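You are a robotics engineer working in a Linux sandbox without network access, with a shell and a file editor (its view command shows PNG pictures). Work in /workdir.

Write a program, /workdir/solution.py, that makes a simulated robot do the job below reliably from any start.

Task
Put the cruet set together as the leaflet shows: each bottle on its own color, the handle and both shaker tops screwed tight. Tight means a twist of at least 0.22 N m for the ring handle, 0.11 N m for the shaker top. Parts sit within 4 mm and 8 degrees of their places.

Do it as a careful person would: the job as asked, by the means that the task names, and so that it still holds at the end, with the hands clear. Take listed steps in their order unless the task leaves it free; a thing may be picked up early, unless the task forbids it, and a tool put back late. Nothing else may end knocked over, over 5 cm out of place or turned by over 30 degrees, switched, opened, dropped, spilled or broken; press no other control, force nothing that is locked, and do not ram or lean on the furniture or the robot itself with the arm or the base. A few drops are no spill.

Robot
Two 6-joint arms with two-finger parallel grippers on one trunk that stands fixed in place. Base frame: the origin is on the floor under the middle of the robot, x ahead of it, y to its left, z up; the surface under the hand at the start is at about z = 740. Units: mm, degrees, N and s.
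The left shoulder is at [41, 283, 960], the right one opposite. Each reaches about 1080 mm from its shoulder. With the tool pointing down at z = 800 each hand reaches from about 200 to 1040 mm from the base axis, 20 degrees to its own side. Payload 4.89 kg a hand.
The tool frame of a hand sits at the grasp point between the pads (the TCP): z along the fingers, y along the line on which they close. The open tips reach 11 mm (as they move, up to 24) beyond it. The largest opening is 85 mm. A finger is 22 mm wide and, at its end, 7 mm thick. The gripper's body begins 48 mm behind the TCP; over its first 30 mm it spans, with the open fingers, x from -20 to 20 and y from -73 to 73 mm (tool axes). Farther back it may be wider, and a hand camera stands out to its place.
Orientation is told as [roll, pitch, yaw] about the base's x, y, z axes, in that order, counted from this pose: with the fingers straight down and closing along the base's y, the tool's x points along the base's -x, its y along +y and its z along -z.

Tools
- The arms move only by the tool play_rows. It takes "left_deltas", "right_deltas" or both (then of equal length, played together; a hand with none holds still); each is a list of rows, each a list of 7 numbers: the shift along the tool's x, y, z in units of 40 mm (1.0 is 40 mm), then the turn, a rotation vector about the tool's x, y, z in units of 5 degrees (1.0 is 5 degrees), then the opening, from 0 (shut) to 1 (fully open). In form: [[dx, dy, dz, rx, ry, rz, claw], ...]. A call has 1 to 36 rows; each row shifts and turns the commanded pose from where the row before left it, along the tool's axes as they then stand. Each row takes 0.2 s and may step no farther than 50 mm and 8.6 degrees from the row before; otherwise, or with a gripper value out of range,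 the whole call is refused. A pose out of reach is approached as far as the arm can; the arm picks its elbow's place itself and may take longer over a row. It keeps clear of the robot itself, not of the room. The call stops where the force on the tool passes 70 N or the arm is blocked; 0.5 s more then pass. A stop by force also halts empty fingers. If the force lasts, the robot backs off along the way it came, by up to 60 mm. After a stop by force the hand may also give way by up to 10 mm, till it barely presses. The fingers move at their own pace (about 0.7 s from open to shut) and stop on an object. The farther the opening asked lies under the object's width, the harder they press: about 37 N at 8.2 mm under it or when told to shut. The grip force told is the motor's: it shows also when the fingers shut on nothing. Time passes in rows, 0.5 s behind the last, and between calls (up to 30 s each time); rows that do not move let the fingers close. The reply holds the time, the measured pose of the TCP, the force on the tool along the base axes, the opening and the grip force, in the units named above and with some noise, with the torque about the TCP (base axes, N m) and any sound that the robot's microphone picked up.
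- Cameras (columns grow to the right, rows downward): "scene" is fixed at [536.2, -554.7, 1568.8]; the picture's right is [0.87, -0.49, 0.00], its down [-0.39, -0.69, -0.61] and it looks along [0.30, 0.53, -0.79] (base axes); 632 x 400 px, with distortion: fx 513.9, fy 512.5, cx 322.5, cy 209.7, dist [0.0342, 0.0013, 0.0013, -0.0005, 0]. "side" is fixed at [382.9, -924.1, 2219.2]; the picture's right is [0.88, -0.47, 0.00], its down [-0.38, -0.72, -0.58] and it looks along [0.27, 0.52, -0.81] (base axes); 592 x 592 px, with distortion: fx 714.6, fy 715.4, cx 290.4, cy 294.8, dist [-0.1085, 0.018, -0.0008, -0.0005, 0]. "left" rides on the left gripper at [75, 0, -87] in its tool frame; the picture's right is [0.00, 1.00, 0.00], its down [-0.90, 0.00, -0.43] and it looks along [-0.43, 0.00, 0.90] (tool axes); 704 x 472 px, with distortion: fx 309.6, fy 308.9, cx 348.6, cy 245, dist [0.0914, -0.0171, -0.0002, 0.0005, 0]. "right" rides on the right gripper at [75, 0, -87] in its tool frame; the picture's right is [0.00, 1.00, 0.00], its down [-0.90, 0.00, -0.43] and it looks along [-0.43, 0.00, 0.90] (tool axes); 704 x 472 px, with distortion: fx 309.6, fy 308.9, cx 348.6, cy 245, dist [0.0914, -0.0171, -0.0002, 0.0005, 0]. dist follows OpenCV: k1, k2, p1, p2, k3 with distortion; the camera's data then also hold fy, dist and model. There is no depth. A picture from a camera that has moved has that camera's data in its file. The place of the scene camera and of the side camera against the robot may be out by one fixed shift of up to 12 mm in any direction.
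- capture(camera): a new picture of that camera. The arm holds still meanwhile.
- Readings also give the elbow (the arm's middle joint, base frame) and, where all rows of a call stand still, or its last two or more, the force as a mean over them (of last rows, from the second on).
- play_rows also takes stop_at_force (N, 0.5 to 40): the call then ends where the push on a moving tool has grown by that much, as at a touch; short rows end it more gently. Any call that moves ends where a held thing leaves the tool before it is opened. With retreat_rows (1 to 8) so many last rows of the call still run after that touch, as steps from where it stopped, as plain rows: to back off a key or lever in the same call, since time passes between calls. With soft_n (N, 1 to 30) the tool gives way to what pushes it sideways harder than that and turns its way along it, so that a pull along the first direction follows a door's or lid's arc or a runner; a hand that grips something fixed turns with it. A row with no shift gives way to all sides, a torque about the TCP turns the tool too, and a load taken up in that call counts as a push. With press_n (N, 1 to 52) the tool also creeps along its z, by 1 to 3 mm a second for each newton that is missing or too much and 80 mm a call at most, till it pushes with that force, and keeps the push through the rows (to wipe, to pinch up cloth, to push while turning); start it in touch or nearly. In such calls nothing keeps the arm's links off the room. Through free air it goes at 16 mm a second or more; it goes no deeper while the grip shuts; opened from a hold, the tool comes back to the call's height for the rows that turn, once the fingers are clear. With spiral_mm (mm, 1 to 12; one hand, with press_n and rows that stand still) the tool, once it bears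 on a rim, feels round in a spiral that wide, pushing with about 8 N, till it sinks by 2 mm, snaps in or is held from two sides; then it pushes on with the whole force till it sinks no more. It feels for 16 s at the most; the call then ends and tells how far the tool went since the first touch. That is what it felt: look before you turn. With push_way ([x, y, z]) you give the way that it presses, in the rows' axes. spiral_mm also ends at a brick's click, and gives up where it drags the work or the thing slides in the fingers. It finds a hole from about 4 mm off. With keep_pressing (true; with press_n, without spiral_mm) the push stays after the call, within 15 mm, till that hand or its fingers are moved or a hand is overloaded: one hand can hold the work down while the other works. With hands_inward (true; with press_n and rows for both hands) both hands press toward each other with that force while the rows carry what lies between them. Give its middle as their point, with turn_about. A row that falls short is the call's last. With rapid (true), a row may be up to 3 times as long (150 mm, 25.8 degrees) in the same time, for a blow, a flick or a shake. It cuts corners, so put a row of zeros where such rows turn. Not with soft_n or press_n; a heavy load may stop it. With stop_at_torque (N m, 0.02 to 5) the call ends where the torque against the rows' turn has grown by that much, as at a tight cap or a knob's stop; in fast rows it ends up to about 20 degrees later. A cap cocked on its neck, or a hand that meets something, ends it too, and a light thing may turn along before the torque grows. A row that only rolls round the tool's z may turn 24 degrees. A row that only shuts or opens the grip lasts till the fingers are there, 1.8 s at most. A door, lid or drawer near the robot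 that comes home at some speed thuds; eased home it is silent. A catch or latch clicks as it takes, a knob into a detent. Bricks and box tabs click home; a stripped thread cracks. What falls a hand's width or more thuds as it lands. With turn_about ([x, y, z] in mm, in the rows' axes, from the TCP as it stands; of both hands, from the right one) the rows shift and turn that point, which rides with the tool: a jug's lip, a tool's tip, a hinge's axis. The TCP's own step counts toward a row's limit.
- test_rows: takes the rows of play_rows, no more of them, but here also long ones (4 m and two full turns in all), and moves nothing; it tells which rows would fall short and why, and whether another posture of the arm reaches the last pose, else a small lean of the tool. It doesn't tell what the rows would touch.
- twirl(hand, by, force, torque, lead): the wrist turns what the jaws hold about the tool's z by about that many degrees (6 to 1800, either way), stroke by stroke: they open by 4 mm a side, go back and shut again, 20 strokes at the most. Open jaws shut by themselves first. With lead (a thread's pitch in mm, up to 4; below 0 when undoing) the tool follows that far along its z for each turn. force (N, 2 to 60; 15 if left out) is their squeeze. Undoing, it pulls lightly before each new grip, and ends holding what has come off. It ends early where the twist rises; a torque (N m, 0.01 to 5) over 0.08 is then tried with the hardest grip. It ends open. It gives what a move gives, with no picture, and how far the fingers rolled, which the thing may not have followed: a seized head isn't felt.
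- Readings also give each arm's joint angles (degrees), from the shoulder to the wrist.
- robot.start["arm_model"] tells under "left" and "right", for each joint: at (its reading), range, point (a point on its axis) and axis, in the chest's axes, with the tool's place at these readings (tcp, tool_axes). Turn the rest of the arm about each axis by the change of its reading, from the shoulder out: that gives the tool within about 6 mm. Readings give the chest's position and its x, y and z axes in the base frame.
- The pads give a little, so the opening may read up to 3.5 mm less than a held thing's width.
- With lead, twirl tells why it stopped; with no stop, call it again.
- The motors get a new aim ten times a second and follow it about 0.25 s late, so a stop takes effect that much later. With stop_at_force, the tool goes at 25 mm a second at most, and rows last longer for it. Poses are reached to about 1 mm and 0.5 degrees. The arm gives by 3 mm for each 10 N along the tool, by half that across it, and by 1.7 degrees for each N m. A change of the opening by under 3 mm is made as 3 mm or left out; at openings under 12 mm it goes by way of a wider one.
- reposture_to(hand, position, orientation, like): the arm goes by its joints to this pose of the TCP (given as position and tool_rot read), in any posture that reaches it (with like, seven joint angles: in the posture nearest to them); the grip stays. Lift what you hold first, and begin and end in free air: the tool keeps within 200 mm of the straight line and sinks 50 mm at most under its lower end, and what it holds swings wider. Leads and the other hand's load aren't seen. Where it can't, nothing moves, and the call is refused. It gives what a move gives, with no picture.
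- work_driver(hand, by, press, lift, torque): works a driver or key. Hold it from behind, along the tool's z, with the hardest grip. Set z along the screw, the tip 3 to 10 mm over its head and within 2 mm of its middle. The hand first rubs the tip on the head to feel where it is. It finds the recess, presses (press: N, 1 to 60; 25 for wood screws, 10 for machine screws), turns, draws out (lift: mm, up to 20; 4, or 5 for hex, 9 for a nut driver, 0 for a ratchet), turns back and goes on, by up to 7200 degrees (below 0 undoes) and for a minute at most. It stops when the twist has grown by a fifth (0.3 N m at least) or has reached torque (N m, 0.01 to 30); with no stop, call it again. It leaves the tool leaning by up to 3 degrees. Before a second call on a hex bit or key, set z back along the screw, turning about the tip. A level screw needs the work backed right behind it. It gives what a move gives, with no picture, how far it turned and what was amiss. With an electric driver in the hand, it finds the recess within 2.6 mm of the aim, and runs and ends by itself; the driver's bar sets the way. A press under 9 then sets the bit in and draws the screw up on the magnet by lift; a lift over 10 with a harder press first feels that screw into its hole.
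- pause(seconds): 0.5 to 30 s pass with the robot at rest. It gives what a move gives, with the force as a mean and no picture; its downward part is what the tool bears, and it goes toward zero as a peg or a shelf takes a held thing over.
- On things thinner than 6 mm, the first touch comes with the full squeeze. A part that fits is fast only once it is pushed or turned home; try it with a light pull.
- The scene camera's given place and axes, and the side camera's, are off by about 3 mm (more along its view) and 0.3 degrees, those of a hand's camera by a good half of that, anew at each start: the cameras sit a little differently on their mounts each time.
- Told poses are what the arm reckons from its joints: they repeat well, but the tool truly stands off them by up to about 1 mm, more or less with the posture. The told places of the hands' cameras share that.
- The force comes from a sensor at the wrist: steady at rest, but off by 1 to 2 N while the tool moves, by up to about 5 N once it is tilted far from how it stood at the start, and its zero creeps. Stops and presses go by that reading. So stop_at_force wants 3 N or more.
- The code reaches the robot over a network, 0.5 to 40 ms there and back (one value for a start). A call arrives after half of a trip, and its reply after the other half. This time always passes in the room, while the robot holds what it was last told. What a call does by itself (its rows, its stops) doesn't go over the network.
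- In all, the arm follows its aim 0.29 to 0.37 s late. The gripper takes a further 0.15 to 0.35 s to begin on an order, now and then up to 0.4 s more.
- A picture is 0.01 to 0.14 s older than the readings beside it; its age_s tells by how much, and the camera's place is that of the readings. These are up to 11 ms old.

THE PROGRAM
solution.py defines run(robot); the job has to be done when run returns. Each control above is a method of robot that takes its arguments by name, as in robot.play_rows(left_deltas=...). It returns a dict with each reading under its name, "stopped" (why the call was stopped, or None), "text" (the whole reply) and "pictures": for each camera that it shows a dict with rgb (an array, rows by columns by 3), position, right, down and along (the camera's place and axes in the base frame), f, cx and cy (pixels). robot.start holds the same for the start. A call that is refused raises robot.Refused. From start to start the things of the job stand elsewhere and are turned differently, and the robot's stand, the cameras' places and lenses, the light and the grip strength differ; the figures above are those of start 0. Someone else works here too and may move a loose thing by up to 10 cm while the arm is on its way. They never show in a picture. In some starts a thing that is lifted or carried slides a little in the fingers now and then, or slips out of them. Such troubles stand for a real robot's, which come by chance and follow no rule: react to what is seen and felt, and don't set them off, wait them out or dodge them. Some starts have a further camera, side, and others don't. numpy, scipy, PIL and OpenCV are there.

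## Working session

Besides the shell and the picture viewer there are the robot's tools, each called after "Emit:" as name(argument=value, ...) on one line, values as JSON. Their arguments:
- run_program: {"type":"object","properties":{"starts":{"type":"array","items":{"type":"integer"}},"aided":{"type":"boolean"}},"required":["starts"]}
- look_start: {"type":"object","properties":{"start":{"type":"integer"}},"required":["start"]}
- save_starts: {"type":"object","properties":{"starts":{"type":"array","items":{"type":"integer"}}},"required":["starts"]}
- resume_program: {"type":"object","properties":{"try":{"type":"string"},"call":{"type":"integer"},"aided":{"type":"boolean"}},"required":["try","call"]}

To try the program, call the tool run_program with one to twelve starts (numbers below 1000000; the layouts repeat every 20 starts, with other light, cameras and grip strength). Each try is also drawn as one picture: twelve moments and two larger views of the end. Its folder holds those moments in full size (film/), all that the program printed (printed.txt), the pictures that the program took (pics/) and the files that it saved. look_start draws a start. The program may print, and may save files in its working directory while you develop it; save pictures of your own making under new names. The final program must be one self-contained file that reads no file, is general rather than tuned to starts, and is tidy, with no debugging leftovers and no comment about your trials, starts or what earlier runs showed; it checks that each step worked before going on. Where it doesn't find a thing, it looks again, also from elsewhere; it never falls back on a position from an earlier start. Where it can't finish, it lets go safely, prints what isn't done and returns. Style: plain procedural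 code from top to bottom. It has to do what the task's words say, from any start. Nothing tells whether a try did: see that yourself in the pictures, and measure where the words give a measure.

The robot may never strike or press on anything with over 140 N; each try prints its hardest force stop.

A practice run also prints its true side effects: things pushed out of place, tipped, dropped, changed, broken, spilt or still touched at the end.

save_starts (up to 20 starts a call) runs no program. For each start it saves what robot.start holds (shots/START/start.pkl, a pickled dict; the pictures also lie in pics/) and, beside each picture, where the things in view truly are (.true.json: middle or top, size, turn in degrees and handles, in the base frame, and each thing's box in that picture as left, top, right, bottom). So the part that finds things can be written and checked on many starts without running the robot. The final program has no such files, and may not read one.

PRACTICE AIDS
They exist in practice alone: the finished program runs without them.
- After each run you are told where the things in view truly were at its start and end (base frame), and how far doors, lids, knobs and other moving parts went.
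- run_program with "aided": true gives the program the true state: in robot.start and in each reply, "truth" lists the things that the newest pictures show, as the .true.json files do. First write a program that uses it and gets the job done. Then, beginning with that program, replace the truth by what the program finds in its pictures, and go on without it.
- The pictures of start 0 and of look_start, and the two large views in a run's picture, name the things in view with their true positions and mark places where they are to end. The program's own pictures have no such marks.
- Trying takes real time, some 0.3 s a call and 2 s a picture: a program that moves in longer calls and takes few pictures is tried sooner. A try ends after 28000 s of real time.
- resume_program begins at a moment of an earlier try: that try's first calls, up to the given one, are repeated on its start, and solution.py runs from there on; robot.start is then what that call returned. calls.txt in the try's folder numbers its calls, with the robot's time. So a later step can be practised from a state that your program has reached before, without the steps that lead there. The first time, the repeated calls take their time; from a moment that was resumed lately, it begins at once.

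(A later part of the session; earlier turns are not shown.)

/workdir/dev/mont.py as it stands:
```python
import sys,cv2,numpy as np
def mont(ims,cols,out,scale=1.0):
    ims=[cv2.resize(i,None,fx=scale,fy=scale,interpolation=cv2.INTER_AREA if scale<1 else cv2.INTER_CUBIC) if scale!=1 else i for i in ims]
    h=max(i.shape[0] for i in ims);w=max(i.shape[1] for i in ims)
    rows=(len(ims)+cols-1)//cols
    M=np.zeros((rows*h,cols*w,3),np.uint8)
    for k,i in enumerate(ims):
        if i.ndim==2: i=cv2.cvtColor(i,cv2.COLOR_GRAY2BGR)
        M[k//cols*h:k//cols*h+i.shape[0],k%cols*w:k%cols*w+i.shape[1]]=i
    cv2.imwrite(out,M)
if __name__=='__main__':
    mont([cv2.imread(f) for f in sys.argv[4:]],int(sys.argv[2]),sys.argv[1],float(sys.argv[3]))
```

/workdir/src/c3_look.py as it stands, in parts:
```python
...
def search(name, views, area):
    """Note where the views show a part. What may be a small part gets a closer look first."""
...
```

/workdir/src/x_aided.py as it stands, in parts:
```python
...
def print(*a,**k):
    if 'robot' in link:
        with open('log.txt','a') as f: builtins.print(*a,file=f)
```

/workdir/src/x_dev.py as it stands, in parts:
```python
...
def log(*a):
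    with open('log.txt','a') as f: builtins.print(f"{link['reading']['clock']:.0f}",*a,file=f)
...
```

```bash
cd /workdir; grep -vE 'locate|calibrate p' runs/028_start113/log.txt | sed 's/np.float64//g' | cut -c1-175 | head -120
```

```text
70      look_at p9 base 0.53 d [0.0, 0.8, 0.8] [0.0, 0.0, -0.0] err[1.3, 0.9, 0.8] lean 0/0
80 pick_up ('base', 'left', True, 'tilt', 0, 'cost', 6.2, 'w', 10.1) 
83      look_in_hand p10 base 0.52 d [-0.1, 1.2, 0.2] [0.1, -0.3, 0.0] err[0.9, -0.3, 0.6] lean 0/0 [(0.52), (0.52), (0.4), (0.28)]
89 touch_down ('base', 1.0, [0.3, -0.3, -11.0]) 
91 put_down ('base', True, [650.0, 30.0, 740.0], 0) 
110 calibrate ('left', True, [-1.1, -1.1, 0.3], [0.21, 0.06, 0.06]) 
136 calibrate ('right', True, [-0.4, 1.6, -1.6], [0.16, -0.06, -0.01]) 
149      look_at p19 frame 0.66 d [-1.6, -0.6, 0.0] [0.0, 0.0, -0.2] err[-0.5, -1.4, 0.5] lean 0/0
162 pick_up ('frame', 'left', True, 'tilt', 0, 'cost', 7.4, 'w', 24.9) 
166      look_in_hand p20 frame 0.59 d [0.2, -0.1, 0.1] [0.2, 0.0, -0.0] err[-0.4, -0.6, 0.0] lean 0/0 [(0.59), (0.59), (0.2), (0.19)]
166      look_at_stand p20 base 0.59 d [-1.3, -0.5, -0.0] [0.0, 0.0, -0.2] err[-0.6, -0.9, -0.0] lean 0/0
170 touch_down ('frame', 17.8, [-0.1, -0.2, -1.4]) 
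173      look_in_hand p21 frame 0.61 d [0.0, 0.1, -0.3] [0.3, 0.4, -0.0] err[-0.9, -0.0, 0.0] lean 0/0 [(0.61), (0.6), (0.36), (0.18)]
173      look_at_stand p21 base 0.58 d [-0.1, 0.1, -0.1] [0.0, 0.0, 0.0] err[-0.7, -0.8, -0.2] lean 0/0
179 touch_down ('frame', 16.5, [-0.1, -0.3, -1.4]) 
186 touch_down ('frame', -0.2, [0.3, -0.6, 0.8]) 
186 insert ('frame', True) 
190      look_at_stand p22 frame 0.55 d [-0.6, 0.1, 0.2] [0.0, 0.0, -0.1] err[-0.3, -0.7, -0.4] lean 0/0
190      look_at_stand p22 base 0.44 d [0.5, -0.4, 0.0] [0.0, 0.0, 0.0] err[-0.8, -1.0, 0.1] lean 0/0
190      sits p22 frame 0.55 d [-0.0, 0.0, 0.1] [0.0, 0.1, 0.0] err[-0.3, -0.6, -0.4] lean 0/0
190 sits ('frame', True) 
190 plan_fitting ('handle', 'none') 
205      look_at p23 handle 0.36 d [-0.8, -0.1, 0.0] [0.0, -0.0, 1.1] cerr[-1.0, 0.1, -0.2] lean 97/97
217 pick_up ('handle', 'left', True, 'tilt', 1, 'cost', 7.2, 'w', 23.5) 
220      look_in_hand p24 handle 0.48 d [0.2, -0.3, -0.4] [-0.3, 0.2, -0.0] cerr[-0.2, -1.3, -0.7] lean 97/97 [(0.48), (0.21), (0.05), (0.04)]
223 touch_down ('handle', -0.3, [0.3, -0.1, 0.6]) 
226 put_down ('handle', True, [740.0, 190.0, 754.0], 97) 
226 set_out ('handle', True) cpu12
226 plan_fitting ('handle', 'none') 
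230      look_at p25 handle 0.41 d [-0.4, -0.5, 0.0] [0.0, -0.0, 0.4] cerr[-0.6, -1.3, -0.2] lean 97/97
242 pick_up ('handle', 'left', True, 'tilt', 49, 'cost', 18.7, 'w', 24.1) 
243   !! left stopped in row 4 (left hand): the held thing left the tool; the comman [] [750.6, 210.1, 804.4] 0.0
243 lose ('handle', [751.0, 210.0, 804.0]) 
246 put_down ('handle', False, [740.0, 190.0, 740.0], 0) 
246 set_out ('handle', True) 
264 plan_fitting ('handle', 'none') 
271      look_at p29 handle 0.37 d [0.0, -0.4, 0.0] [-0.0, 0.0, 0.9] cerr[-1.1, -0.8, -0.2] lean 97/97
281 pick_up ('handle', 'left', True, 'tilt', 49, 'cost', 18.8, 'w', 24.1) 
286      look_in_hand p30 handle 0.46 d [0.4, 0.0, 0.5] [0.0, -0.2, -0.0] err[-0.3, -0.1, -0.4] lean 0/0 [(0.45), (0.46), (0.16), (0.12)]
292 touch_down ('handle', -0.2, [0.1, -1.2, 1.2]) 
294 put_down ('handle', True, [730.0, 180.0, 740.0], 0) 
294 set_out ('handle', True) 
299      look_at p31 handle 0.47 d [0.1, -0.2, 0.0] [0.0, 0.0, 0.8] err[-0.9, -0.2, 0.0] lean 0/0
311 pick_up ('handle', 'left', True, 'tilt', 0, 'cost', 6.2, 'w', 8.1) 
315      look_in_hand p32 handle 0.38 d [-2.5, 2.0, -21.7] [1.5, 2.2, -0.0] err[-0.9, 4.0, -0.4] lean 3/5 [(0.15), (0.15), (0.27), (0.38)]
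315      look_at_stand p32 frame 0.51 d [0.4, 0.2, -0.1] [-0.0, -0.0, 0.1] err[0.1, -0.5, -0.5] lean 0/0
315      look_at_stand p32 base 0.52 d [-0.1, -0.1, 0.0] [0.0, -0.0, 0.0] err[-0.4, -0.9, -0.1] lean 0/0
320 touch_down ('handle', 3.7, [-2.8, 1.8, 0.4]) 
320 insert ('handle', True) 
326 centre handle 1.4 2.9 8.1 [-0.1, -0.9, -0.1]
466 screw ('handle', True, 'stroke', 180.0, [-0.0, 0.07, 0.13, 0.16, 0.21, 0.25, 0.32, 0.36, 0.4]) 
469      look_at_stand p33 frame 0.44 d [0.4, 0.2, 0.1] [0.0, -0.0, -0.2] err[-0.5, -0.3, 0.6] lean 0/0
469      look_at_stand p33 base 0.45 d [-0.2, -0.0, 0.0] [0.0, -0.0, -0.1] err[-0.2, -0.7, -0.0] lean 0/0
469      sits p33 handle 0.34 d [-0.2, 0.1, -0.0] [0.2, -0.1, 0.8] err[-0.2, -0.6, -0.0] lean 0/0
469 sits ('handle', True) 
479      look_at p34 pepper 0.61 d [0.7, -1.2, 0.0] [0.0, 0.0, -0.3] err[0.1, -0.6, 0.0] lean 0/0
490 pick_up ('pepper', 'right', True, 'tilt', 8, 'cost', 10.2, 'w', 36.1) 
498      look_in_hand p35 pepper 0.56 d [0.5, 0.7, -0.3] [0.4, -0.2, -0.0] err[0.9, 0.4, -0.3] lean 0/0 [(0.56), (0.56), (0.21), (0.09)]
498      look_at_stand p35 frame 0.59 d [1.2, -0.1, -0.0] [0.0, -0.0, 0.1] err[0.7, -0.4, 0.5] lean 0/0
498      look_at_stand p35 base 0.48 d [-0.2, 0.1, 0.0] [-0.0, 0.0, -0.0] err[0.7, -0.8, -0.1] lean 0/0
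505 touch_down ('pepper', -0.6, [0.6, -0.1, 0.9]) 
505 insert ('pepper', True) 
508      look_at_stand p36 frame 0.61 d [0.1, 0.2, -0.1] [0.0, 0.0, 0.1] err[0.8, -0.2, 0.4] lean 0/0
508      look_at_stand p36 base 0.50 d [-0.1, 0.1, 0.0] [0.0, 0.0, -0.1] err[0.7, -0.5, -0.2] lean 0/0
508      sits p36 pepper 0.47 d [-0.2, -0.1, -0.2] [0.1, 0.2, 0.6] err[0.9, -0.3, -0.3] lean 0/0
508 sits ('pepper', True) 
513      look_at p37 salt 0.63 d [-0.7, 0.1, 0.0] [0.0, 0.0, 0.5] err[0.9, -0.8, 0.0] lean 0/0
528 pick_up ('salt', 'right', True, 'tilt', 8, 'cost', 10.7, 'w', 36.1) 
536      look_in_hand p38 salt 0.57 d [-0.1, -0.3, -0.5] [-0.6, 0.2, -0.0] err[0.5, -1.4, -0.1] lean 1/0 [(0.57), (0.56), (0.18), (0.21)]
536      look_at_stand p38 frame 0.60 d [0.2, 0.0, -0.1] [-0.0, -0.0, 0.0] err[1.0, -0.2, 0.3] lean 0/0
536      look_at_stand p38 base 0.46 d [0.0, -0.1, 0.0] [0.0, -0.0, 0.2] err[1.0, -0.5, -0.3] lean 0/0
541 touch_down ('salt', 4.2, [-1.2, -1.2, 0.2]) 
544      look_in_hand p39 salt 0.55 d [-0.0, -0.1, -0.0] [-0.1, -0.1, 0.0] err[1.3, -0.4, -0.3] lean 0/1 [(0.55), (0.54), (0.21), (0.16)]
544      look_at_stand p39 frame 0.64 d [-0.0, -0.1, -0.0] [-0.0, 0.0, -0.0] err[1.0, -0.3, 0.2] lean 0/0
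544      look_at_stand p39 base 0.47 d [-0.1, 0.0, 0.0] [0.0, -0.0, -0.0] err[0.9, -0.7, -0.4] lean 0/0
552 touch_down ('salt', 0.3, [-0.4, 0.7, 0.9]) 
552 insert ('salt', True) 
555      look_at_stand p40 frame 0.60 d [-0.0, 0.1, -0.1] [-0.0, -0.0, -0.0] err[0.9, -0.2, 0.2] lean 0/0
555      look_at_stand p40 base 0.56 d [-0.0, -0.0, 0.0] [-0.0, 0.0, -0.0] err[0.8, -0.6, -0.4] lean 0/0
555      sits p40 salt 0.29 d [0.2, -0.2, -0.0] [0.0, 0.0, -0.4] err[1.1, 0.0, -0.4] lean 0/0
555 sits ('salt', True) 
560      look_at p41 vinegar 0.49 d [0.8, -0.2, -0.0] [0.0, 0.0, 0.1] err[0.2, -0.7, -0.0] lean 0/0
573 pick_up ('vinegar', 'right', True, 'tilt', 8, 'cost', 9.3, 'w', 36.1) 
579      look_in_hand p42 vinegar 0.56 d [0.1, -0.2, -5.9] [-0.7, 0.3, 0.0] err[2.7, -1.6, 0.8] lean 1/3 [(0.54), (0.56), (0.54), (0.25)]
579      look_at_stand p42 frame 0.63 d [-0.0, -0.1, 0.1] [0.0, 0.0, 0.0] err[0.9, -0.4, 0.2] lean 0/0
579      look_at_stand p42 base 0.52 d [0.4, 0.5, 0.0] [0.0, 0.0, -0.1] err[1.2, -0.3, -0.4] lean 0/0
586 touch_down ('vinegar', 2.8, [-2.1, -1.4, -2.5]) 
589      look_in_hand p43 vinegar 0.59 d [0.1, 0.2, -0.4] [-0.2, 0.1, 0.0] err[2.2, -1.2, 0.3] lean 0/2 [(0.59), (0.56), (0.29), (0.2)]
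589      look_at_stand p43 frame 0.65 d [-0.3, -0.2, 0.2] [-0.0, -0.0, -0.0] err[0.6, -0.6, 0.4] lean 0/0
589      look_at_stand p43 base 0.51 d [0.1, 0.0, 0.0] [-0.0, -0.0, 0.1] err[1.0, -0.4, -0.2] lean 0/0
596 touch_down ('vinegar', 8.4, [0.4, 0.1, 0.1]) 
604 touch_down ('vinegar', 9.6, [-0.2, 0.5, 0.9]) 
610 touch_down ('vinegar', 45.7, [0.0, 0.8, 0.3]) 
612      look_in_hand p44 vinegar 0.56 d [-0.3, -0.4, -3.5] [-1.1, 0.7, -0.0] err[3.0, -1.7, 1.1] lean 1/3 [(0.55), (0.56), (0.27), (0.27)]
612      look_at_stand p44 frame 0.66 d [0.0, 0.1, 0.1] [-0.0, 0.0, 0.0] err[0.6, -0.5, 0.4] lean 0/0
612      look_at_stand p44 base 0.53 d [0.1, 0.0, 0.0] [-0.0, 0.0, 0.0] err[1.1, -0.4, -0.1] lean 0/0
619 touch_down ('vinegar', 6.5, [-0.1, 1.0, 0.7]) 
628 touch_down ('vinegar', 3.6, [0.2, 1.5, -0.8]) 
636 touch_down ('vinegar', 1.6, [0.8, 0.1, -1.0]) 
636 insert ('vinegar', True) 
640      look_at_stand p45 frame 0.63 d [-0.2, -0.1, 0.1] [-0.0, -0.0, 0.2] err[0.4, -0.6, 0.5] lean 0/0
640      look_at_stand p45 base 0.51 d [-0.0, 0.1, 0.0] [-0.0, 0.0, 0.0] err[0.9, -0.4, -0.0] lean 0/0
640      sits p45 vinegar 0.61 d [-0.5, -0.4, -0.5] [-0.1, -0.1, 0.0] err[1.1, 0.5, -0.5] lean 0/0
640 sits ('vinegar', True) 
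645      look_at p46 oil 0.59 d [1.2, 0.5, 0.0] [0.0, 0.0, 0.7] err[1.1, -0.1, 0.0] lean 0/0
657 pick_up ('oil', 'right', True, 'tilt', 8, 'cost', 10.7, 'w', 36.4) 
663      look_in_hand p47 oil 0.45 d [-0.5, -0.0, -1.1] [0.0, 0.2, 0.1] err[0.8, -0.6, -0.2] lean 0/0 [(0.45), (0.44), (0.23), (0.22)]
663      look_at_stand p47 frame 0.62 d [-0.1, -0.3, 0.1] [-0.0, -0.0, -0.2] err[0.3, -0.9, 0.7] lean 0/0
663      look_at_stand p47 base 0.52 d [0.0, -0.0, 0.0] [-0.0, -0.0, -0.0] err[0.8, -0.7, 0.1] lean 0/0
670 touch_down ('oil', -0.4, [-0.4, 0.2, 0.9]) 
670 insert ('oil', True) 
673      look_at_stand p48 frame 0.66 d [0.2, -0.0, -0.2] [-0.0, -0.0, 0.1] err[0.5, -0.9, 0.5] lean 0/0
673      look_at_stand p48 base 0.70 d [0.1, -0.0, 0.0] [-0.0, -0.0, 0.3] err[1.1, -0.8, -0.1] lean 0/0
673      sits p48 oil 0.59 d [-0.0, -0.1, 0.2] [-0.2, -0.2, -0.3] err[1.5, -1.2, 0.1] lean 0/0
673 sits ('oil', True) 
673 plan_fitting ('top1', 'none') 
683      look_at p49 top1 0.61 d [-1.1, 0.2, 0.0] [0.0, 0.0, 0.1] err[-0.7, -0.7, 0.0] lean 0/0
696 pick_up ('top1', 'left', True, 'tilt', 8, 'cost', 9.6, 'w', 28.8) 
699      look_in_hand p50 top1 0.52 d [0.5, -0.1, 0.0] [0.0, 0.7, -0.0] err[-0.0, -0.6, -0.1] lean 1/0 [(0.51), (0.52), (0.11), (0.1)]
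704 touch_down ('top1', -0.3, [0.0, -0.2, 0.2]) 
```

```bash
cd /workdir; grep -vE 'locate|calibrate p' runs/028_start117/log.txt | sed 's/np.float64//g' | cut -c1-175 | head -50; cat dev/rp.py
```

```text
70      look_at p9 base 0.49 d [0.1, 0.5, -1.2] [0.0, 0.0, -0.1] err[-1.1, -0.5, -1.2] lean 0/0
81 pick_up ('base', 'left', True, 'tilt', 0, 'cost', 6.5, 'w', 10.1) 
88      look_in_hand p10 base 0.59 d [-0.0, -0.3, -1.9] [-0.1, -0.0, 0.1] err[-1.3, 0.7, -1.2] lean 0/0 [(0.59), (0.59), (0.59), (0.29)]
92 touch_down ('base', -0.9, [-0.3, -0.1, -11.1]) 
95 put_down ('base', True, [570.0, -160.0, 740.0], 0) 
115 calibrate ('left', True, [0.2, 1.7, -0.4], [0.11, -0.1, -0.04]) 
141 calibrate ('right', True, [0.1, 1.7, -2.8], [0.04, 0.03, 0.01]) 
153      look_at p19 frame 0.67 d [1.7, -0.6, 0.0] [0.0, 0.0, 0.0] err[-0.6, -0.6, 0.5] lean 0/0
166 pick_up ('frame', 'left', True, 'tilt', 0, 'cost', 7.5, 'w', 24.8) 
173      look_in_hand p20 frame 0.59 d [0.1, -0.3, 0.7] [-0.2, 0.0, -0.2] err[0.1, -0.5, 0.3] lean 0/0 [(0.59), (0.59), (0.3), (0.19)]
173      look_at_stand p20 base 0.75 d [-0.5, -0.3, 0.1] [0.0, 0.0, 0.1] err[0.2, -0.1, 0.1] lean 0/0
180 touch_down ('frame', 0.1, [0.8, 0.3, 0.8]) 
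180 insert ('frame', True) 
184      look_at_stand p21 frame 0.56 d [-0.2, -0.1, -0.1] [0.0, 0.0, 0.1] err[-0.1, -0.1, -0.5] lean 0/0
184      look_at_stand p21 base 0.52 d [0.1, -0.1, 0.0] [0.0, 0.0, -0.1] err[0.0, -0.3, -0.0] lean 0/0
184      sits p21 frame 0.57 d [0.0, -0.0, 0.0] [0.1, 0.3, -0.0] err[-0.0, -0.1, -0.5] lean 0/0
184 sits ('frame', True) 
184 plan_fitting ('handle', 'none') 
196      look_at p22 handle 0.35 d [2.2, 1.0, 0.0] [0.0, 0.0, 0.7] cerr[-0.1, -1.0, -0.2] lean 97/97
209 pick_up ('handle', 'left', True, 'tilt', 1, 'cost', 6.4, 'w', 23.6) 
216      look_in_hand p23 handle 0.25 d [1.1, -1.4, -0.6] [0.7, 0.4, 0.0] cerr[-0.0, -0.8, 1.8] lean 98/102 [(0.25), (0.11), (0.06), (0.08)]
221 touch_down ('handle', 2.9, [0.3, 0.2, -0.6]) 
224 put_down ('handle', True, [540.0, 110.0, 754.0], 97) 
224 set_out ('handle', True) cpu8
224 plan_fitting ('handle', 'none') 
228      look_at p24 handle 0.31 d [-2.5, 1.2, 0.0] [0.0, -0.0, -1.1] cerr[-1.7, 0.1, -0.2] lean 97/97
241 pick_up ('handle', 'left', True, 'tilt', 49, 'cost', 18.9, 'w', 23.9) 
247      look_in_hand p25 handle 0.35 d [0.1, -0.2, 0.3] [0.0, -0.2, 0.0] err[1.3, -1.0, -0.4] lean 0/2 [(0.35), (0.33), (0.16), (0.11)]
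252 touch_down ('handle', -0.6, [-1.6, -1.0, -3.3]) 
255 put_down ('handle', True, [540.0, 110.0, 740.0], 0) 
255 set_out ('handle', True) 
261      look_at p26 handle 0.41 d [0.3, -0.1, 0.0] [0.0, 0.0, -2.4] err[-0.7, -0.2, 0.0] lean 0/0
274 pick_up ('handle', 'left', True, 'tilt', 0, 'cost', 5.8, 'w', 7.6) 
278      look_in_hand p27 handle 0.37 d [0.0, -0.2, -0.8] [-0.4, -0.4, 0.0] err[-0.5, -0.3, -1.2] lean 0/0 [(0.37), (0.33), (0.14), (0.12)]
278      look_at_stand p27 frame 0.51 d [0.0, 0.2, 0.1] [-0.0, -0.0, 0.0] err[0.0, 0.1, -0.5] lean 0/0
278      look_at_stand p27 base 0.52 d [-0.0, 0.0, 0.0] [0.0, 0.0, 0.1] err[0.1, -0.0, 0.0] lean 0/0
284 touch_down ('handle', 2.7, [0.2, -0.2, 1.5]) 
284 insert ('handle', True) 
284 centre handle 0.0 0.0 7.6 [0.2, -0.2, 1.5]
418 screw ('handle', True, 'stroke', 180.0, [0.01, 0.12, 0.16, 0.21, 0.27, 0.33, 0.39, 0.43]) 
422      look_at_stand p28 frame 0.48 d [-0.0, -0.1, 0.2] [-0.0, 0.0, -0.1] err[-0.0, 0.0, 0.8] lean 0/0
422      look_at_stand p28 base 0.41 d [-0.2, -0.1, 0.0] [0.0, -0.0, 0.1] err[-0.2, -0.1, 0.3] lean 0/0
422      sits p28 handle 0.39 d [0.1, 0.1, 0.1] [0.1, -0.1, 0.5] err[0.2, 0.1, 0.4] lean 0/0
422 sits ('handle', True) 
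433      look_at p29 pepper 0.67 d [1.9, -0.0, 0.0] [0.0, 0.0, 1.6] err[-0.0, -0.5, 0.0] lean 0/0
446 pick_up ('pepper', 'right', True, 'tilt', 16, 'cost', 12.5, 'w', 36.0) 
453      look_in_hand p30 pepper 0.56 d [-0.0, 0.2, -0.7] [0.4, -0.2, -0.0] err[0.3, 0.6, -0.5] lean 0/0 [(0.56), (0.55), (0.29), (0.15)]
453      look_at_stand p30 frame 0.62 d [-0.2, -0.4, -0.3] [-0.0, -0.0, -0.2] err[-0.2, -0.4, 0.5] lean 0/0
453      look_at_stand p30 base 0.55 d [0.5, 0.5, 0.0] [-0.0, -0.0, -0.1] err[0.1, -0.1, -0.0] lean 0/0
460 touch_down ('pepper', -0.7, [-0.5, -0.8, 1.2]) 
"""replay helpers: full source with saved pictures"""
import os,sys; os.environ['SRC']='a_shapes.py b_motion.py c1_fit.py c2_find.py c3_look.py d_handling.py e_steps.py'
from vt import *
def restore(v):
    ex=v['ex']; place.clear(); place.update(ex['place']); fitted[:]=ex['fitted']; mount.update(ex['mount']); table.update({h:t for h,t in ex['table'].items() if t is not None}); link['hand']=ex['hand']
def pic(run,n): return load(glob.glob(f'/workdir/runs/{run}/p{n:03d}_*.pkl')[0])
```

```bash
cd /workdir; cat dev/vt.py | head -40; cat > solution.py <<'EOF'
import pickle
def run(robot):
    s=robot.start
    for hand in ('left','right'):
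        r=robot.capture(camera=hand)
        print(hand,{k:s.get(f'{hand}_{k}') for k in ('position','tool_rot','gripper_width','ft_force')})
        pickle.dump((r['pictures'][hand],{k:v for k,v in r.items() if k not in('pictures','arm_model','truth')},r['truth'],s.get('text')),open(f'probe_{hand}.pkl','wb'))
        for t in r['truth']:
            if t['name'] in ('ring handle','bottle frame','cruet stand base','pepper shaker'): print('  ',t['name'],t['centre'],t['yaw'],t['tilt'])
    print(s.get('stopped'))
EOF
grep capture runs/027_start113/calls.txt | awk '{print $1,$2}' | head -60 | tr '\n' ';'
```

```text
import sys,glob,pickle,time,os,re
src=''.join(open('/workdir/src/'+f).read() for f in os.environ.get('SRC','a_shapes.py b_motion.py c1_fit.py').split())
exec(compile(src,'src','exec'))
from mont import mont
np.set_printoptions(suppress=True,precision=2,linewidth=200)
NAMES={'cruet stand base':'base','bottle frame':'frame','oil cruet':'oil','vinegar cruet':'vinegar','salt shaker':'salt','pepper shaker':'pepper','ring handle':'handle','shaker top':'top','cruet stopper':'stopper','stopper holder':'holder'}
def tpose(t):
    T=shift(*t['centre'])@turn(0,0,t['yaw'])@turn(t['tilt'],0,0)@shift(0,0,-t['size'][2]/2)
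    if t['tilt']==0 and abs(T[2,3]-740)<1: T[2,3]=740
    return T
def load(f):
    pic,rd,tr,ex=pickle.load(open(f,'rb')); link['reading']=rd
    v=make_view(ex['hand'],pic); v['truth']=tr; v['ex']=ex; v['file']=f
    return v
def settruth(v):
    place.clear()
    for t in v['truth']:
        k=NAMES.get(t['name'])
        if k:
            if k in('top','stopper'): k+='2' if k+'1' in place else '1'
            place[k]=tpose(t)
def files(run,pat): return sorted(glob.glob(f'/workdir/runs/{run}/p*{pat}*.pkl'))
def draw(v,items,sc=5,pad=12,size=None,raw=False):
    cam=camera_of(v); P=np.vstack([project(v,cam,cloud_of(n,T)) for n,T in items])
    lo=np.maximum(P.min(0)-pad,0).astype(int); hi=np.minimum(P.max(0)+pad,[703,471]).astype(int)
    if size: sc=size/max(hi-lo)
    im=np.clip(v['rgb'][lo[1]:hi[1],lo[0]:hi[0],::-1],0,255).astype(np.uint8)
    im=cv2.resize(im,None,fx=sc,fy=sc,interpolation=cv2.INTER_CUBIC)
    if not raw:
      for n,T in items:
        pts,nr,w=outline_of(v,n,T)
        for q in (project(v,cam,apply(T,pts))-lo+.5)*sc-.5: cv2.circle(im,(int(round(q[0]*8)),int(round(q[1]*8))),10,(255,0,255),-1,cv2.LINE_AA,3)
    return im
def calib(run,hand):
    vs=[v for v in map(load,files(run,'calib')) if v['hand']==hand]
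    settruth(vs[-1]); B=place['base']
    mount[hand]=np.eye(4)
    def at(x,v): return B@shift(x[0],x[1],0)@turn(0,0,x[2]), v['told']@shift(*x[3:6])@turn(*x[6:9])
    x,sh=fit_edges(vs,'base',at,[1,1,1,1.5,1.5,2,.25,.25,.25],(2,1,.7,.7))
    mount[hand]=shift(*x[3:6])@turn(*x[6:9])
4 5.7;7 8.8;10 12.2;13 15.2;17 20.8;20 23.8;23 27.1;26 30.1;30 68.2;42 82.1;52 96.3;55 100.7;58 105.0;61 109.4;65 121.3;68 125.7;71 130.0;74 134.4;78 147.1;92 164.5;101 174.9;104 190.7;118 206.2;126 217.4;138 234.3;148 246.9;162 262.9;217 412.1;221 421.2;235 440.8;244 451.3;265 478.2;301 524.9;375 606.1;385 620.9;388 625.8;391 630.6;394 639.0;406 656.0;415 666.5;436 691.2;475 733.0;548 818.0;558 832.8;561 837.6;564 842.5;567 851.0;581 869.6;590 877.7;611 904.6;648 944.8;724 1026.5;734 1041.3;737 1046.1;740 1051.0;743 1059.3;757 1078.4;766 1088.9;787 1115.8;823 1159.8;
```

Emit:
resume_program(try="027_start117", call=197, aided=true)

```text
start 117: the program ran to its end; ended at 323 s after 2 calls; force stops 0; side effects: cr handle is still touched; picture: runs/029_start117/film.png
truly, at the start (base frame, mm): cruet stand base middle [833.0, 105.0, 782.0], turned -90.0 degrees; bottle frame middle [719.0, 291.0, 750.0], turned 68.0 degrees; oil cruet middle [724.0, -228.0, 790.0], turned -31.0 degrees; cruet stopper middle [918.0, 416.0, 760.0], turned 166.0 degrees; vinegar cruet middle [670.0, 77.0, 790.0], turned -34.0 degrees; cruet stopper middle [795.0, 541.0, 760.0], turned 158.0 degrees; salt shaker middle [806.0, -51.0, 779.0], turned -103.0 degrees; pepper shaker middle [936.0, -43.0, 779.0], turned -126.0 degrees; ring handle middle [895.0, 307.0, 749.0], turned 142.0 degrees; shaker top middle [823.0, -204.0, 751.0], turned 54.0 degrees; shaker top middle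 [664.0, -34.0, 751.0], turned -156.0 degrees; stopper holder middle [820.0, 450.0, 751.0], turned -90.0 degrees
truly, at the end (base frame, mm): cruet stand base middle [571.0, -160.0, 782.0], turned -135.0 degrees; bottle frame middle [571.0, -160.0, 801.0], turned 45.0 degrees; oil cruet middle [724.0, -228.0, 790.0], turned -31.0 degrees; cruet stopper middle [918.0, 416.0, 760.0], turned 166.0 degrees; vinegar cruet middle [670.0, 77.0, 790.0], turned -34.0 degrees; cruet stopper middle [795.0, 541.0, 760.0], turned 158.0 degrees; salt shaker middle [806.0, -51.0, 779.0], turned -103.0 degrees; pepper shaker middle [936.0, -43.0, 779.0], turned -126.0 degrees; ring handle middle [566.0, -156.0, 872.0], turned 135.0 degrees; shaker top middle [823.0, -204.0, 751.0], turned 54.0 degrees; shaker top middle [664.0, -34.0, 751.0], turned -156.0 degrees
left {'position': [569.2, -160.0, 925.3], 'tool_rot': [0.2, -0.2, -45.0], 'gripper_width': 7.9, 'ft_force': [1.1, 0.6, -0.3]}
   cruet stand base [571.0, -160.0, 782.0] -135.0 0
   bottle frame [571.0, -160.0, 801.0] 45.0 0
   pepper shaker [936.0, -43.0, 779.0] -126.0 0
   ring handle [566.0, -156.0, 872.0] 135.0 7
right {'position': [419.7, -520.1, 1019.1], 'tool_rot': [0.2, -0.3, 0.2], 'gripper_width': 85.1, 'ft_force': [-0.2, -0.8, -0.4]}
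   cruet stand base [571.0, -160.0, 782.0] -135.0 0
   bottle frame [571.0, -160.0, 801.0] 45.0 0
   pepper shaker [936.0, -43.0, 779.0] -126.0 0
   ring handle [566.0, -156.0, 872.0] 135.0 7
None
```

Emit:
resume_program(try="027_start113", call=243, aided=true)

```text
start 113: the program ran to its end; ended at 451 s after 2 calls; force stops 0; side effects: cr pepper is still touched; picture: runs/030_start113/film.png
truly, at the start (base frame, mm): cruet stand base middle [709.0, 22.0, 782.0], turned -163.0 degrees; bottle frame middle [727.0, 242.0, 750.0], turned 130.0 degrees; oil cruet middle [569.0, -213.0, 790.0], turned 84.0 degrees; cruet stopper middle [865.0, 328.0, 760.0], turned 31.0 degrees; vinegar cruet middle [864.0, -20.0, 790.0], turned -19.0 degrees; cruet stopper middle [960.0, 270.0, 760.0], turned 172.0 degrees; salt shaker middle [844.0, 75.0, 779.0], turned -39.0 degrees; pepper shaker middle [869.0, -260.0, 779.0], turned 24.0 degrees; ring handle middle [920.0, 171.0, 749.0], turned 107.0 degrees; shaker top middle [929.0, 73.0, 751.0], turned 134.0 degrees; shaker top middle [636.0, -129.0, 751.0], turned 178.0 degrees
truly, at the end (base frame, mm): cruet stand base middle [649.0, 31.0, 782.0], turned 150.0 degrees; bottle frame middle [649.0, 31.0, 800.0], turned 64.0 degrees; oil cruet middle [569.0, -213.0, 790.0], turned 84.0 degrees; cruet stopper middle [865.0, 328.0, 760.0], turned 31.0 degrees; vinegar cruet middle [864.0, -20.0, 790.0], turned -19.0 degrees; cruet stopper middle [960.0, 270.0, 760.0], turned 172.0 degrees; salt shaker middle [844.0, 75.0, 779.0], turned -39.0 degrees; pepper shaker middle [634.0, 76.0, 858.0], turned 62.0 degrees; ring handle middle [649.0, 31.0, 853.0], turned 137.0 degrees;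 shaker top middle [929.0, 73.0, 751.0], turned 134.0 degrees; shaker top middle [636.0, -129.0, 751.0], turned 178.0 degrees; stopper holder middle [820.0, 450.0, 751.0], turned -90.0 degrees
left {'position': [417.3, 518.6, 1020.2], 'tool_rot': [0.0, 0.0, 0.2], 'gripper_width': 16.0, 'ft_force': [0.3, -0.6, 0.1]}
   cruet stand base [649.0, 31.0, 782.0] 150.0 0
   bottle frame [649.0, 31.0, 800.0] 64.0 0
   pepper shaker [634.0, 76.0, 858.0] 62.0 1
   ring handle [649.0, 31.0, 853.0] 137.0 0
right {'position': [638.3, 82.9, 888.2], 'tool_rot': [0.0, 8.7, 62.4], 'gripper_width': 36.1, 'ft_force': [0.0, 0.3, -1.3]}
   cruet stand base [649.0, 31.0, 782.0] 150.0 0
   bottle frame [649.0, 31.0, 800.0] 64.0 0
   pepper shaker [634.0, 76.0, 858.0] 62.0 1
   ring handle [649.0, 31.0, 853.0] 137.0 0
None
```

```bash
cd /workdir/runs/027_start113; sed -n '88,106p;236,300p' calls.txt | awk '{printf "%s %s %s; ",$1,$2,substr($4,1,4)}'; cd pics; ls *.png | sort -n | sed -n '22,42p' | tr '\n' ' '
```

```text
88 158.9 play; 89 160.2 play; 90 163.7 play; 91 164.5 play; 92 164.5 capt; 93 165.7 play; 94 166.5 play; 95 167.3 play; 96 168.1 play; 97 171.2 play; 98 172.4 play; 99 174.0 play; 100 174.8 play; 101 174.9 capt; 102 189.9 play; 103 190.7 play; 104 190.7 capt; 105 192.0 play; 106 192.8 play; 236 442.0 play; 237 442.8 play; 238 443.6 play; 239 444.4 play; 240 447.6 play; 241 449.4 play; 242 450.4 play; 243 451.3 play; 244 451.3 capt; 245 452.5 play; 246 453.3 play; 247 454.1 play; 248 454.9 play; 249 458.1 play; 250 460.0 play; 251 460.8 play; 252 461.6 play; 253 462.4 play; 254 463.2 play; 255 466.3 play; 256 468.1 play; 257 469.0 play; 258 469.8 play; 259 470.6 play; 260 471.4 play; 261 474.6 play; 262 476.4 play; 263 477.4 play; 264 478.2 play; 265 478.2 capt; 266 479.5 play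; 267 480.3 play; 268 481.1 play; 269 481.9 play; 270 485.1 play; 271 486.9 play; 272 487.7 play; 273 488.5 play; 274 489.3 play; 275 490.1 play; 276 491.6 play; 277 492.6 play; 278 493.4 play; 279 494.2 play; 280 495.0 play; 281 495.8 play; 282 499.1 play; 283 500.9 play; 284 501.7 play; 285 502.5 play; 286 503.3 play; 287 504.1 play; 288 507.3 play; 289 509.1 play; 290 509.9 play; 291 513.1 play; 292 514.9 play; 293 515.7 play; 294 516.5 play; 295 517.3 play; 296 518.1 play; 297 521.3 play; 298 523.1 play; 299 524.1 play; 300 524.9 play; 090_right.png 095_left.png 111_left.png 121_left.png 125_left.png 140_left.png 149_left.png 162_left.png 173_left.png 189_left.png 251_left.png 256_right.png 271_right.png 280_right.png 302_right.png 340_right.png 417_right.png 427_right.png 430_right.png 433_right.png 437_right.png 
```

```bash
cd /workdir/runs/027_start113/pics; python3 ../../../dev/mont.py /workdir/m1.png 3 0.75 095_left.png 111_left.png 121_left.png 125_left.png 189_left.png 251_left.png 271_right.png 280_right.png 340_right.png
```

```text
(no output)
```

View /workdir/m1.png

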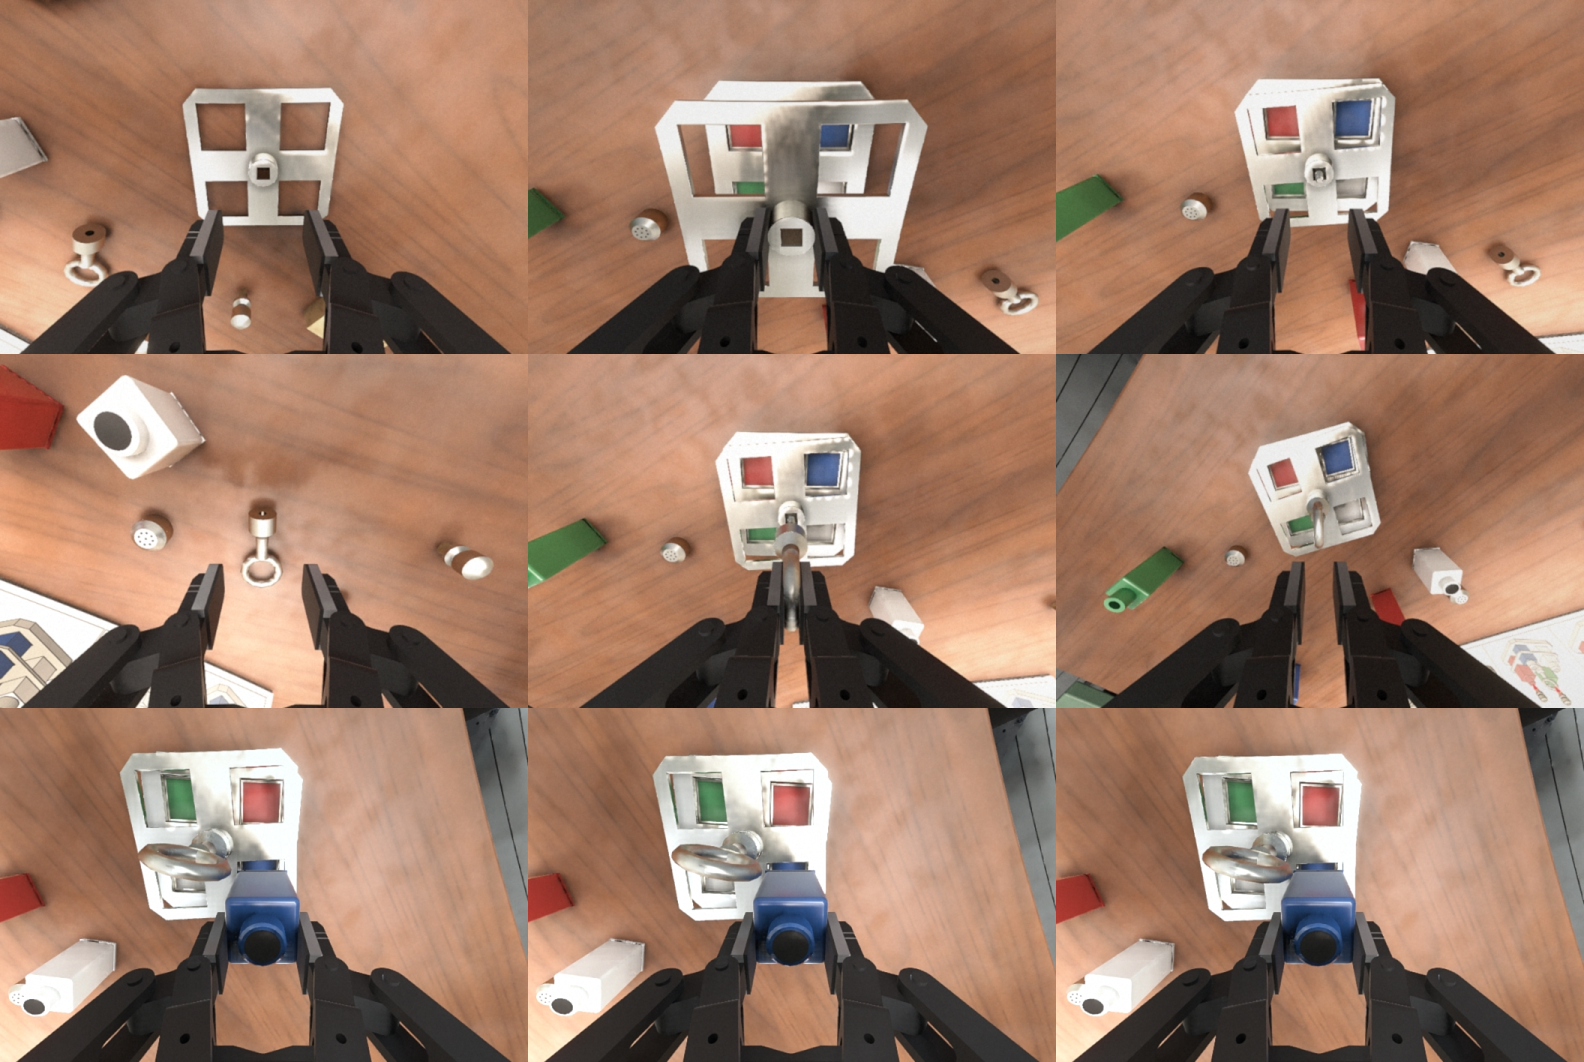

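```bash
cd /workdir; cat dev/inh.py; python3 - <<'EOF'
import re,glob
n=0
for f in sorted(glob.glob('runs/02[1-8]_*/log.txt')):
    for l in open(f):
        if 'look_in_hand' in l:
            n+=1
            m=re.search(r'(p\d+) (\w+) ([\d.]+) d \[(.*?)\] \[(.*?)\] (c?err)\[(.*?)\] lean (\d+)/(\d+)',l)
            if not m: continue
            d=eval(m[4]); e=eval(m[7]); a,b=int(m[8]),int(m[9])
            if max(map(abs,d))>2.5 or abs(a-b)>=2 or max(map(abs,e))>2.5: print(f[5:-8],m[1],m[2],m[3],'d',m[4],'| rot',m[5],'|',m[6],m[7],'lean',a,b)
print(n)
EOF
```

```text
import glob,re,sys,collections,numpy as np
S=collections.defaultdict(list)
for f in sorted(sum((glob.glob(f'/workdir/runs/{p}_*/log.txt') for p in sys.argv[1:]),[])):
    for l in open(f):
        m=re.search(r"look_in_hand (p\d+) ([a-z]+)\d? ([\d.]+) d (\[.*?\]) (\[.*?\]) c?err(\[.*?\]) lean (\d+)/(\d+)",l)
        if m:
            d,e=eval(m[4]),eval(m[6]); S[m[2]].append((float(m[3]),np.linalg.norm(e)))
            if m[2]!='base' and (np.linalg.norm(e)>3.5 or np.linalg.norm(d)>3.5): print(f.split('/')[-2],m[1],m[2],m[3],'d',d,'err',e,m[7],m[8])
for k,v in S.items():
    v=np.array(v); print(k,len(v),'share pct',np.percentile(v[:,0],[0,5,25,50,100]).round(2),'err',np.percentile(v[:,1],[50,90,100]).round(1))
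024_start28 p29 handle 0.29 d 0.1, 0.1, 0.2 | rot -0.0, -0.0, 0.0 | err 1.5, -1.9, -0.2 lean 0 2
024_start28 p35 pepper 0.33 d -0.2, -0.5, -1.8 | rot -2.6, 0.6, -0.1 | err -0.5, -3.1, -0.5 lean 2 2
024_start28 p43 pepper 0.39 d -0.0, 0.2, -4.4 | rot -1.6, 0.5, -0.0 | err 1.2, -1.9, 0.6 lean 2 3
024_start28 p56 oil 0.39 d 0.7, 1.8, -4.3 | rot 2.8, -0.8, 0.0 | err 1.8, 4.1, -0.1 lean 3 2
024_start29 p32 handle 0.22 d 0.9, -0.7, -0.0 | rot -0.0, 0.6, 0.1 | cerr -0.3, 0.3, 0.3 lean 96 98
024_start34 p78 top2 0.47 d -0.2, -0.3, 0.1 | rot 0.1, -0.0, -0.0 | cerr 0.4, 1.8, 4.2 lean 90 90
024_start35 p10 base 0.56 d 0.4, -0.1, 3.5 | rot 0.1, 0.1, 0.0 | err -2.1, 0.2, 3.4 lean 0 1
024_start35 p17 base 0.56 d -0.6, 0.4, 3.4 | rot 0.1, 0.3, 0.1 | err -1.5, -0.6, 3.7 lean 0 0
024_start35 p27 frame 0.59 d -0.2, 0.1, -4.5 | rot 0.1, 0.1, -8.3 | err -0.8, -1.6, -0.4 lean 0 0
024_start35 p32 handle 0.40 d 0.6, -0.0, -0.7 | rot -0.0, 0.6, 0.0 | err 0.2, -1.2, 0.1 lean 1 3
024_start35 p34 handle 0.31 d -0.8, 0.0, -3.9 | rot 0.1, 0.1, 0.1 | err -2.0, -2.4, 1.5 lean 1 1
024_start35 p101 stopper2 0.39 d 0.3, -0.0, -0.1 | rot -0.1, -0.2, -0.0 | err -0.8, -2.0, 0.1 lean 0 2
024_start36 p10 base 0.52 d 0.3, -0.2, 2.7 | rot -0.1, -0.1, -0.0 | err 1.7, -0.6, 3.5 lean 1 0
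024_start37 p10 base 0.55 d 1.0, 0.8, -1.9 | rot 0.0, -0.5, -0.1 | err 3.9, -2.1, -1.3 lean 1 0
024_start37 p45 vinegar 0.62 d 0.3, 0.3, 0.8 | rot 0.9, -0.7, 0.0 | err 1.1, 1.0, 0.3 lean 2 0
024_start42 p44 oil 0.41 d -0.1, -0.1, -3.1 | rot 0.1, 0.3, 0.0 | err 1.5, -0.3, 1.3 lean 1 2
024_start42 p66 top2 0.32 d -1.7, -0.3, -1.5 | rot -0.0, -0.9, 0.1 | cerr -2.1, -0.2, 0.3 lean 89 91
024_start42 p68 top2 0.32 d -0.2, -0.3, -4.7 | rot 0.4, -0.7, -0.0 | err -0.6, -0.8, -0.3 lean 1 1
024_start52 p10 base 0.56 d -0.3, 0.4, -3.5 | rot 0.1, -0.2, -0.0 | err 1.8, 0.2, -2.8 lean 0 0
024_start52 p31 frame 0.60 d -0.3, 0.4, -3.5 | rot 0.1, -0.0, 5.3 | err 0.3, 0.5, -0.1 lean 0 0
024_start52 p39 pepper 0.57 d -0.2, -1.0, -5.1 | rot -2.2, 0.6, -0.0 | err -1.1, -4.3, -0.4 lean 3 3
024_start52 p45 vinegar 0.42 d 0.6, -0.1, -0.7 | rot -0.2, -1.1, -0.0 | err 0.8, 0.0, 2.7 lean 1 0
024_start52 p46 vinegar 0.48 d 0.0, 0.3, -2.6 | rot -0.1, -0.2, -0.0 | err 1.6, 0.7, 0.1 lean 0 1
024_start52 p71 top1 0.36 d 0.2, 0.1, 0.2 | rot 0.2, -0.3, -0.0 | cerr 0.9, 0.4, 2.7 lean 90 90
024_start53 p10 base 0.51 d -0.3, -1.0, -2.7 | rot -0.5, -0.4, 0.3 | err 1.8, -1.2, -2.2 lean 0 0
024_start53 p58 top1 0.28 d 0.7, -0.0, 0.2 | rot -0.0, -0.6, -0.0 | cerr 0.9, -0.2, 2.9 lean 91 90
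024_start58 p10 base 0.52 d -0.7, 1.0, -9.2 | rot 0.4, 0.3, 0.1 | err 1.3, -0.7, -3.2 lean 0 0
024_start58 p33 frame 0.52 d 0.0, -0.1, -2.7 | rot -0.1, 0.0, -3.8 | err -0.7, 0.7, -0.2 lean 0 0
024_start58 p49 vinegar 0.15 d -0.7, -0.8, -0.9 | rot -2.3, 1.4, -0.0 | err -3.3, -3.5, 15.1 lean 2 1
024_start58 p50 vinegar 0.18 d -0.7, -1.1, -0.5 | rot -2.2, 1.3, 0.0 | err -3.2, -3.6, 14.2 lean 1 1
024_start58 p51 vinegar 0.16 d 1.1, 1.4, 2.0 | rot 3.3, -2.1, 0.0 | err -2.2, -3.2, -0.4 lean 4 9
024_start58 p95 stopper2 0.31 d 0.4, -0.0, -0.4 | rot -0.1, -0.7, 0.0 | err 0.3, 0.8, -0.7 lean 0 2
024_start59 p23 handle 0.34 d 0.2, -0.1, -0.4 | rot -0.1, -0.1, -0.0 | err 0.2, -1.0, 0.3 lean 0 2
024_start59 p52 top2 0.36 d 0.2, -0.3, 0.3 | rot -0.5, -0.3, 0.0 | cerr 0.6, -0.5, 2.6 lean 90 90
026_start60 p29 handle 0.31 d -0.2, -0.1, -0.5 | rot 0.0, -0.4, 0.0 | err 2.2, 0.4, -0.6 lean 0 3
026_start60 p37 salt 0.42 d 0.2, 0.2, -3.8 | rot -1.0, -1.6, -0.0 | err 2.3, 0.9, -0.3 lean 2 2
026_start60 p40 vinegar 0.34 d 1.0, 0.9, -18.9 | rot 1.3, -1.2, 0.1 | err 2.2, 1.7, 1.2 lean 2 1
026_start60 p56 top2 0.59 d 0.1, 0.5, 3.1 | rot -0.1, -0.0, 0.0 | err 0.5, 0.4, -0.3 lean 0 1
026_start63 p36 vinegar 0.52 d 0.8, 2.3, -10.0 | rot 4.5, -1.2, 0.0 | err -1.3, 6.2, -1.1 lean 5 4
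026_start65 p28 pepper 0.35 d -2.1, -1.2, -10.5 | rot -1.9, 3.3, 0.0 | err -6.1, 3.7, 2.9 lean 3 8
026_start65 p29 pepper 0.44 d 0.2, 0.2, -2.0 | rot -1.0, 1.8, 0.0 | err -3.6, 0.9, 1.6 lean 2 4
026_start68 p10 base 0.60 d 0.2, 0.7, -1.3 | rot 0.2, -0.1, 0.1 | err 2.6, -0.2, -0.0 lean 0 0
026_start72 p10 base 0.34 d 0.6, 1.5, -4.0 | rot 0.4, -1.8, -0.1 | err 3.5, 0.1, -2.7 lean 2 0
026_start72 p23 handle 0.35 d 0.1, -0.1, 0.4 | rot 0.1, -0.1, 0.0 | err 1.3, 1.3, -0.2 lean 0 2
026_start72 p31 salt 0.50 d 0.1, 0.3, -3.9 | rot -2.3, 0.7, -0.1 | err 1.2, -2.7, 0.7 lean 3 3
026_start73 p10 base 0.50 d -0.6, 2.6, -2.9 | rot 0.7, -0.6, 0.1 | err 2.2, 1.1, -3.3 lean 1 0
026_start73 p23 handle 0.39 d 0.6, 0.7, -0.9 | rot -1.5, 0.9, 0.0 | cerr 0.5, 0.8, -0.0 lean 99 102
026_start73 p25 handle 0.42 d 0.1, 0.3, -0.8 | rot -0.1, -0.3, -0.0 | err 1.2, -1.1, -1.1 lean 0 2
026_start74 p10 base 0.55 d 0.2, 1.1, -5.3 | rot 0.3, 0.2, 0.1 | err 0.2, 1.0, -1.1 lean 0 1
026_start75 p26 handle 0.32 d -0.0, -0.1, 0.1 | rot 0.1, -0.4, 0.0 | err 0.1, 1.2, -0.7 lean 0 2
026_start76 p39 salt 0.61 d -0.4, 0.1, -2.2 | rot 1.4, 0.7, 0.1 | err -1.6, 2.9, -0.0 lean 2 2
026_start76 p55 stopper1 0.41 d -0.3, 0.2, -2.9 | rot -0.4, -0.2, -0.0 | err -0.2, -0.1, -0.5 lean 1 0
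026_start77 p36 handle 0.33 d 0.1, -0.2, 0.8 | rot 0.1, -0.0, 0.0 | err 1.7, 1.5, 0.1 lean 0 3
026_start79 p10 base 0.58 d 1.4, -0.1, -3.3 | rot -0.2, -0.2, 0.0 | err 2.2, -0.1, -2.1 lean 0 0
026_start79 p23 handle 0.40 d 0.2, -0.1, 0.8 | rot 0.0, -0.0, -0.0 | err 1.9, 0.7, 0.2 lean 0 2
028_start113 p32 handle 0.38 d -2.5, 2.0, -21.7 | rot 1.5, 2.2, -0.0 | err -0.9, 4.0, -0.4 lean 3 5
028_start113 p42 vinegar 0.56 d 0.1, -0.2, -5.9 | rot -0.7, 0.3, 0.0 | err 2.7, -1.6, 0.8 lean 1 3
028_start113 p43 vinegar 0.59 d 0.1, 0.2, -0.4 | rot -0.2, 0.1, 0.0 | err 2.2, -1.2, 0.3 lean 0 2
028_start113 p44 vinegar 0.56 d -0.3, -0.4, -3.5 | rot -1.1, 0.7, -0.0 | err 3.0, -1.7, 1.1 lean 1 3
028_start113 p78 stopper1 0.27 d 0.1, -0.1, -1.4 | rot -0.0, -0.2, 0.0 | err -0.4, 0.5, -0.3 lean 0 3
028_start117 p23 handle 0.25 d 1.1, -1.4, -0.6 | rot 0.7, 0.4, 0.0 | cerr -0.0, -0.8, 1.8 lean 98 102
028_start117 p25 handle 0.35 d 0.1, -0.2, 0.3 | rot 0.0, -0.2, 0.0 | err 1.3, -1.0, -0.4 lean 0 2
455
```

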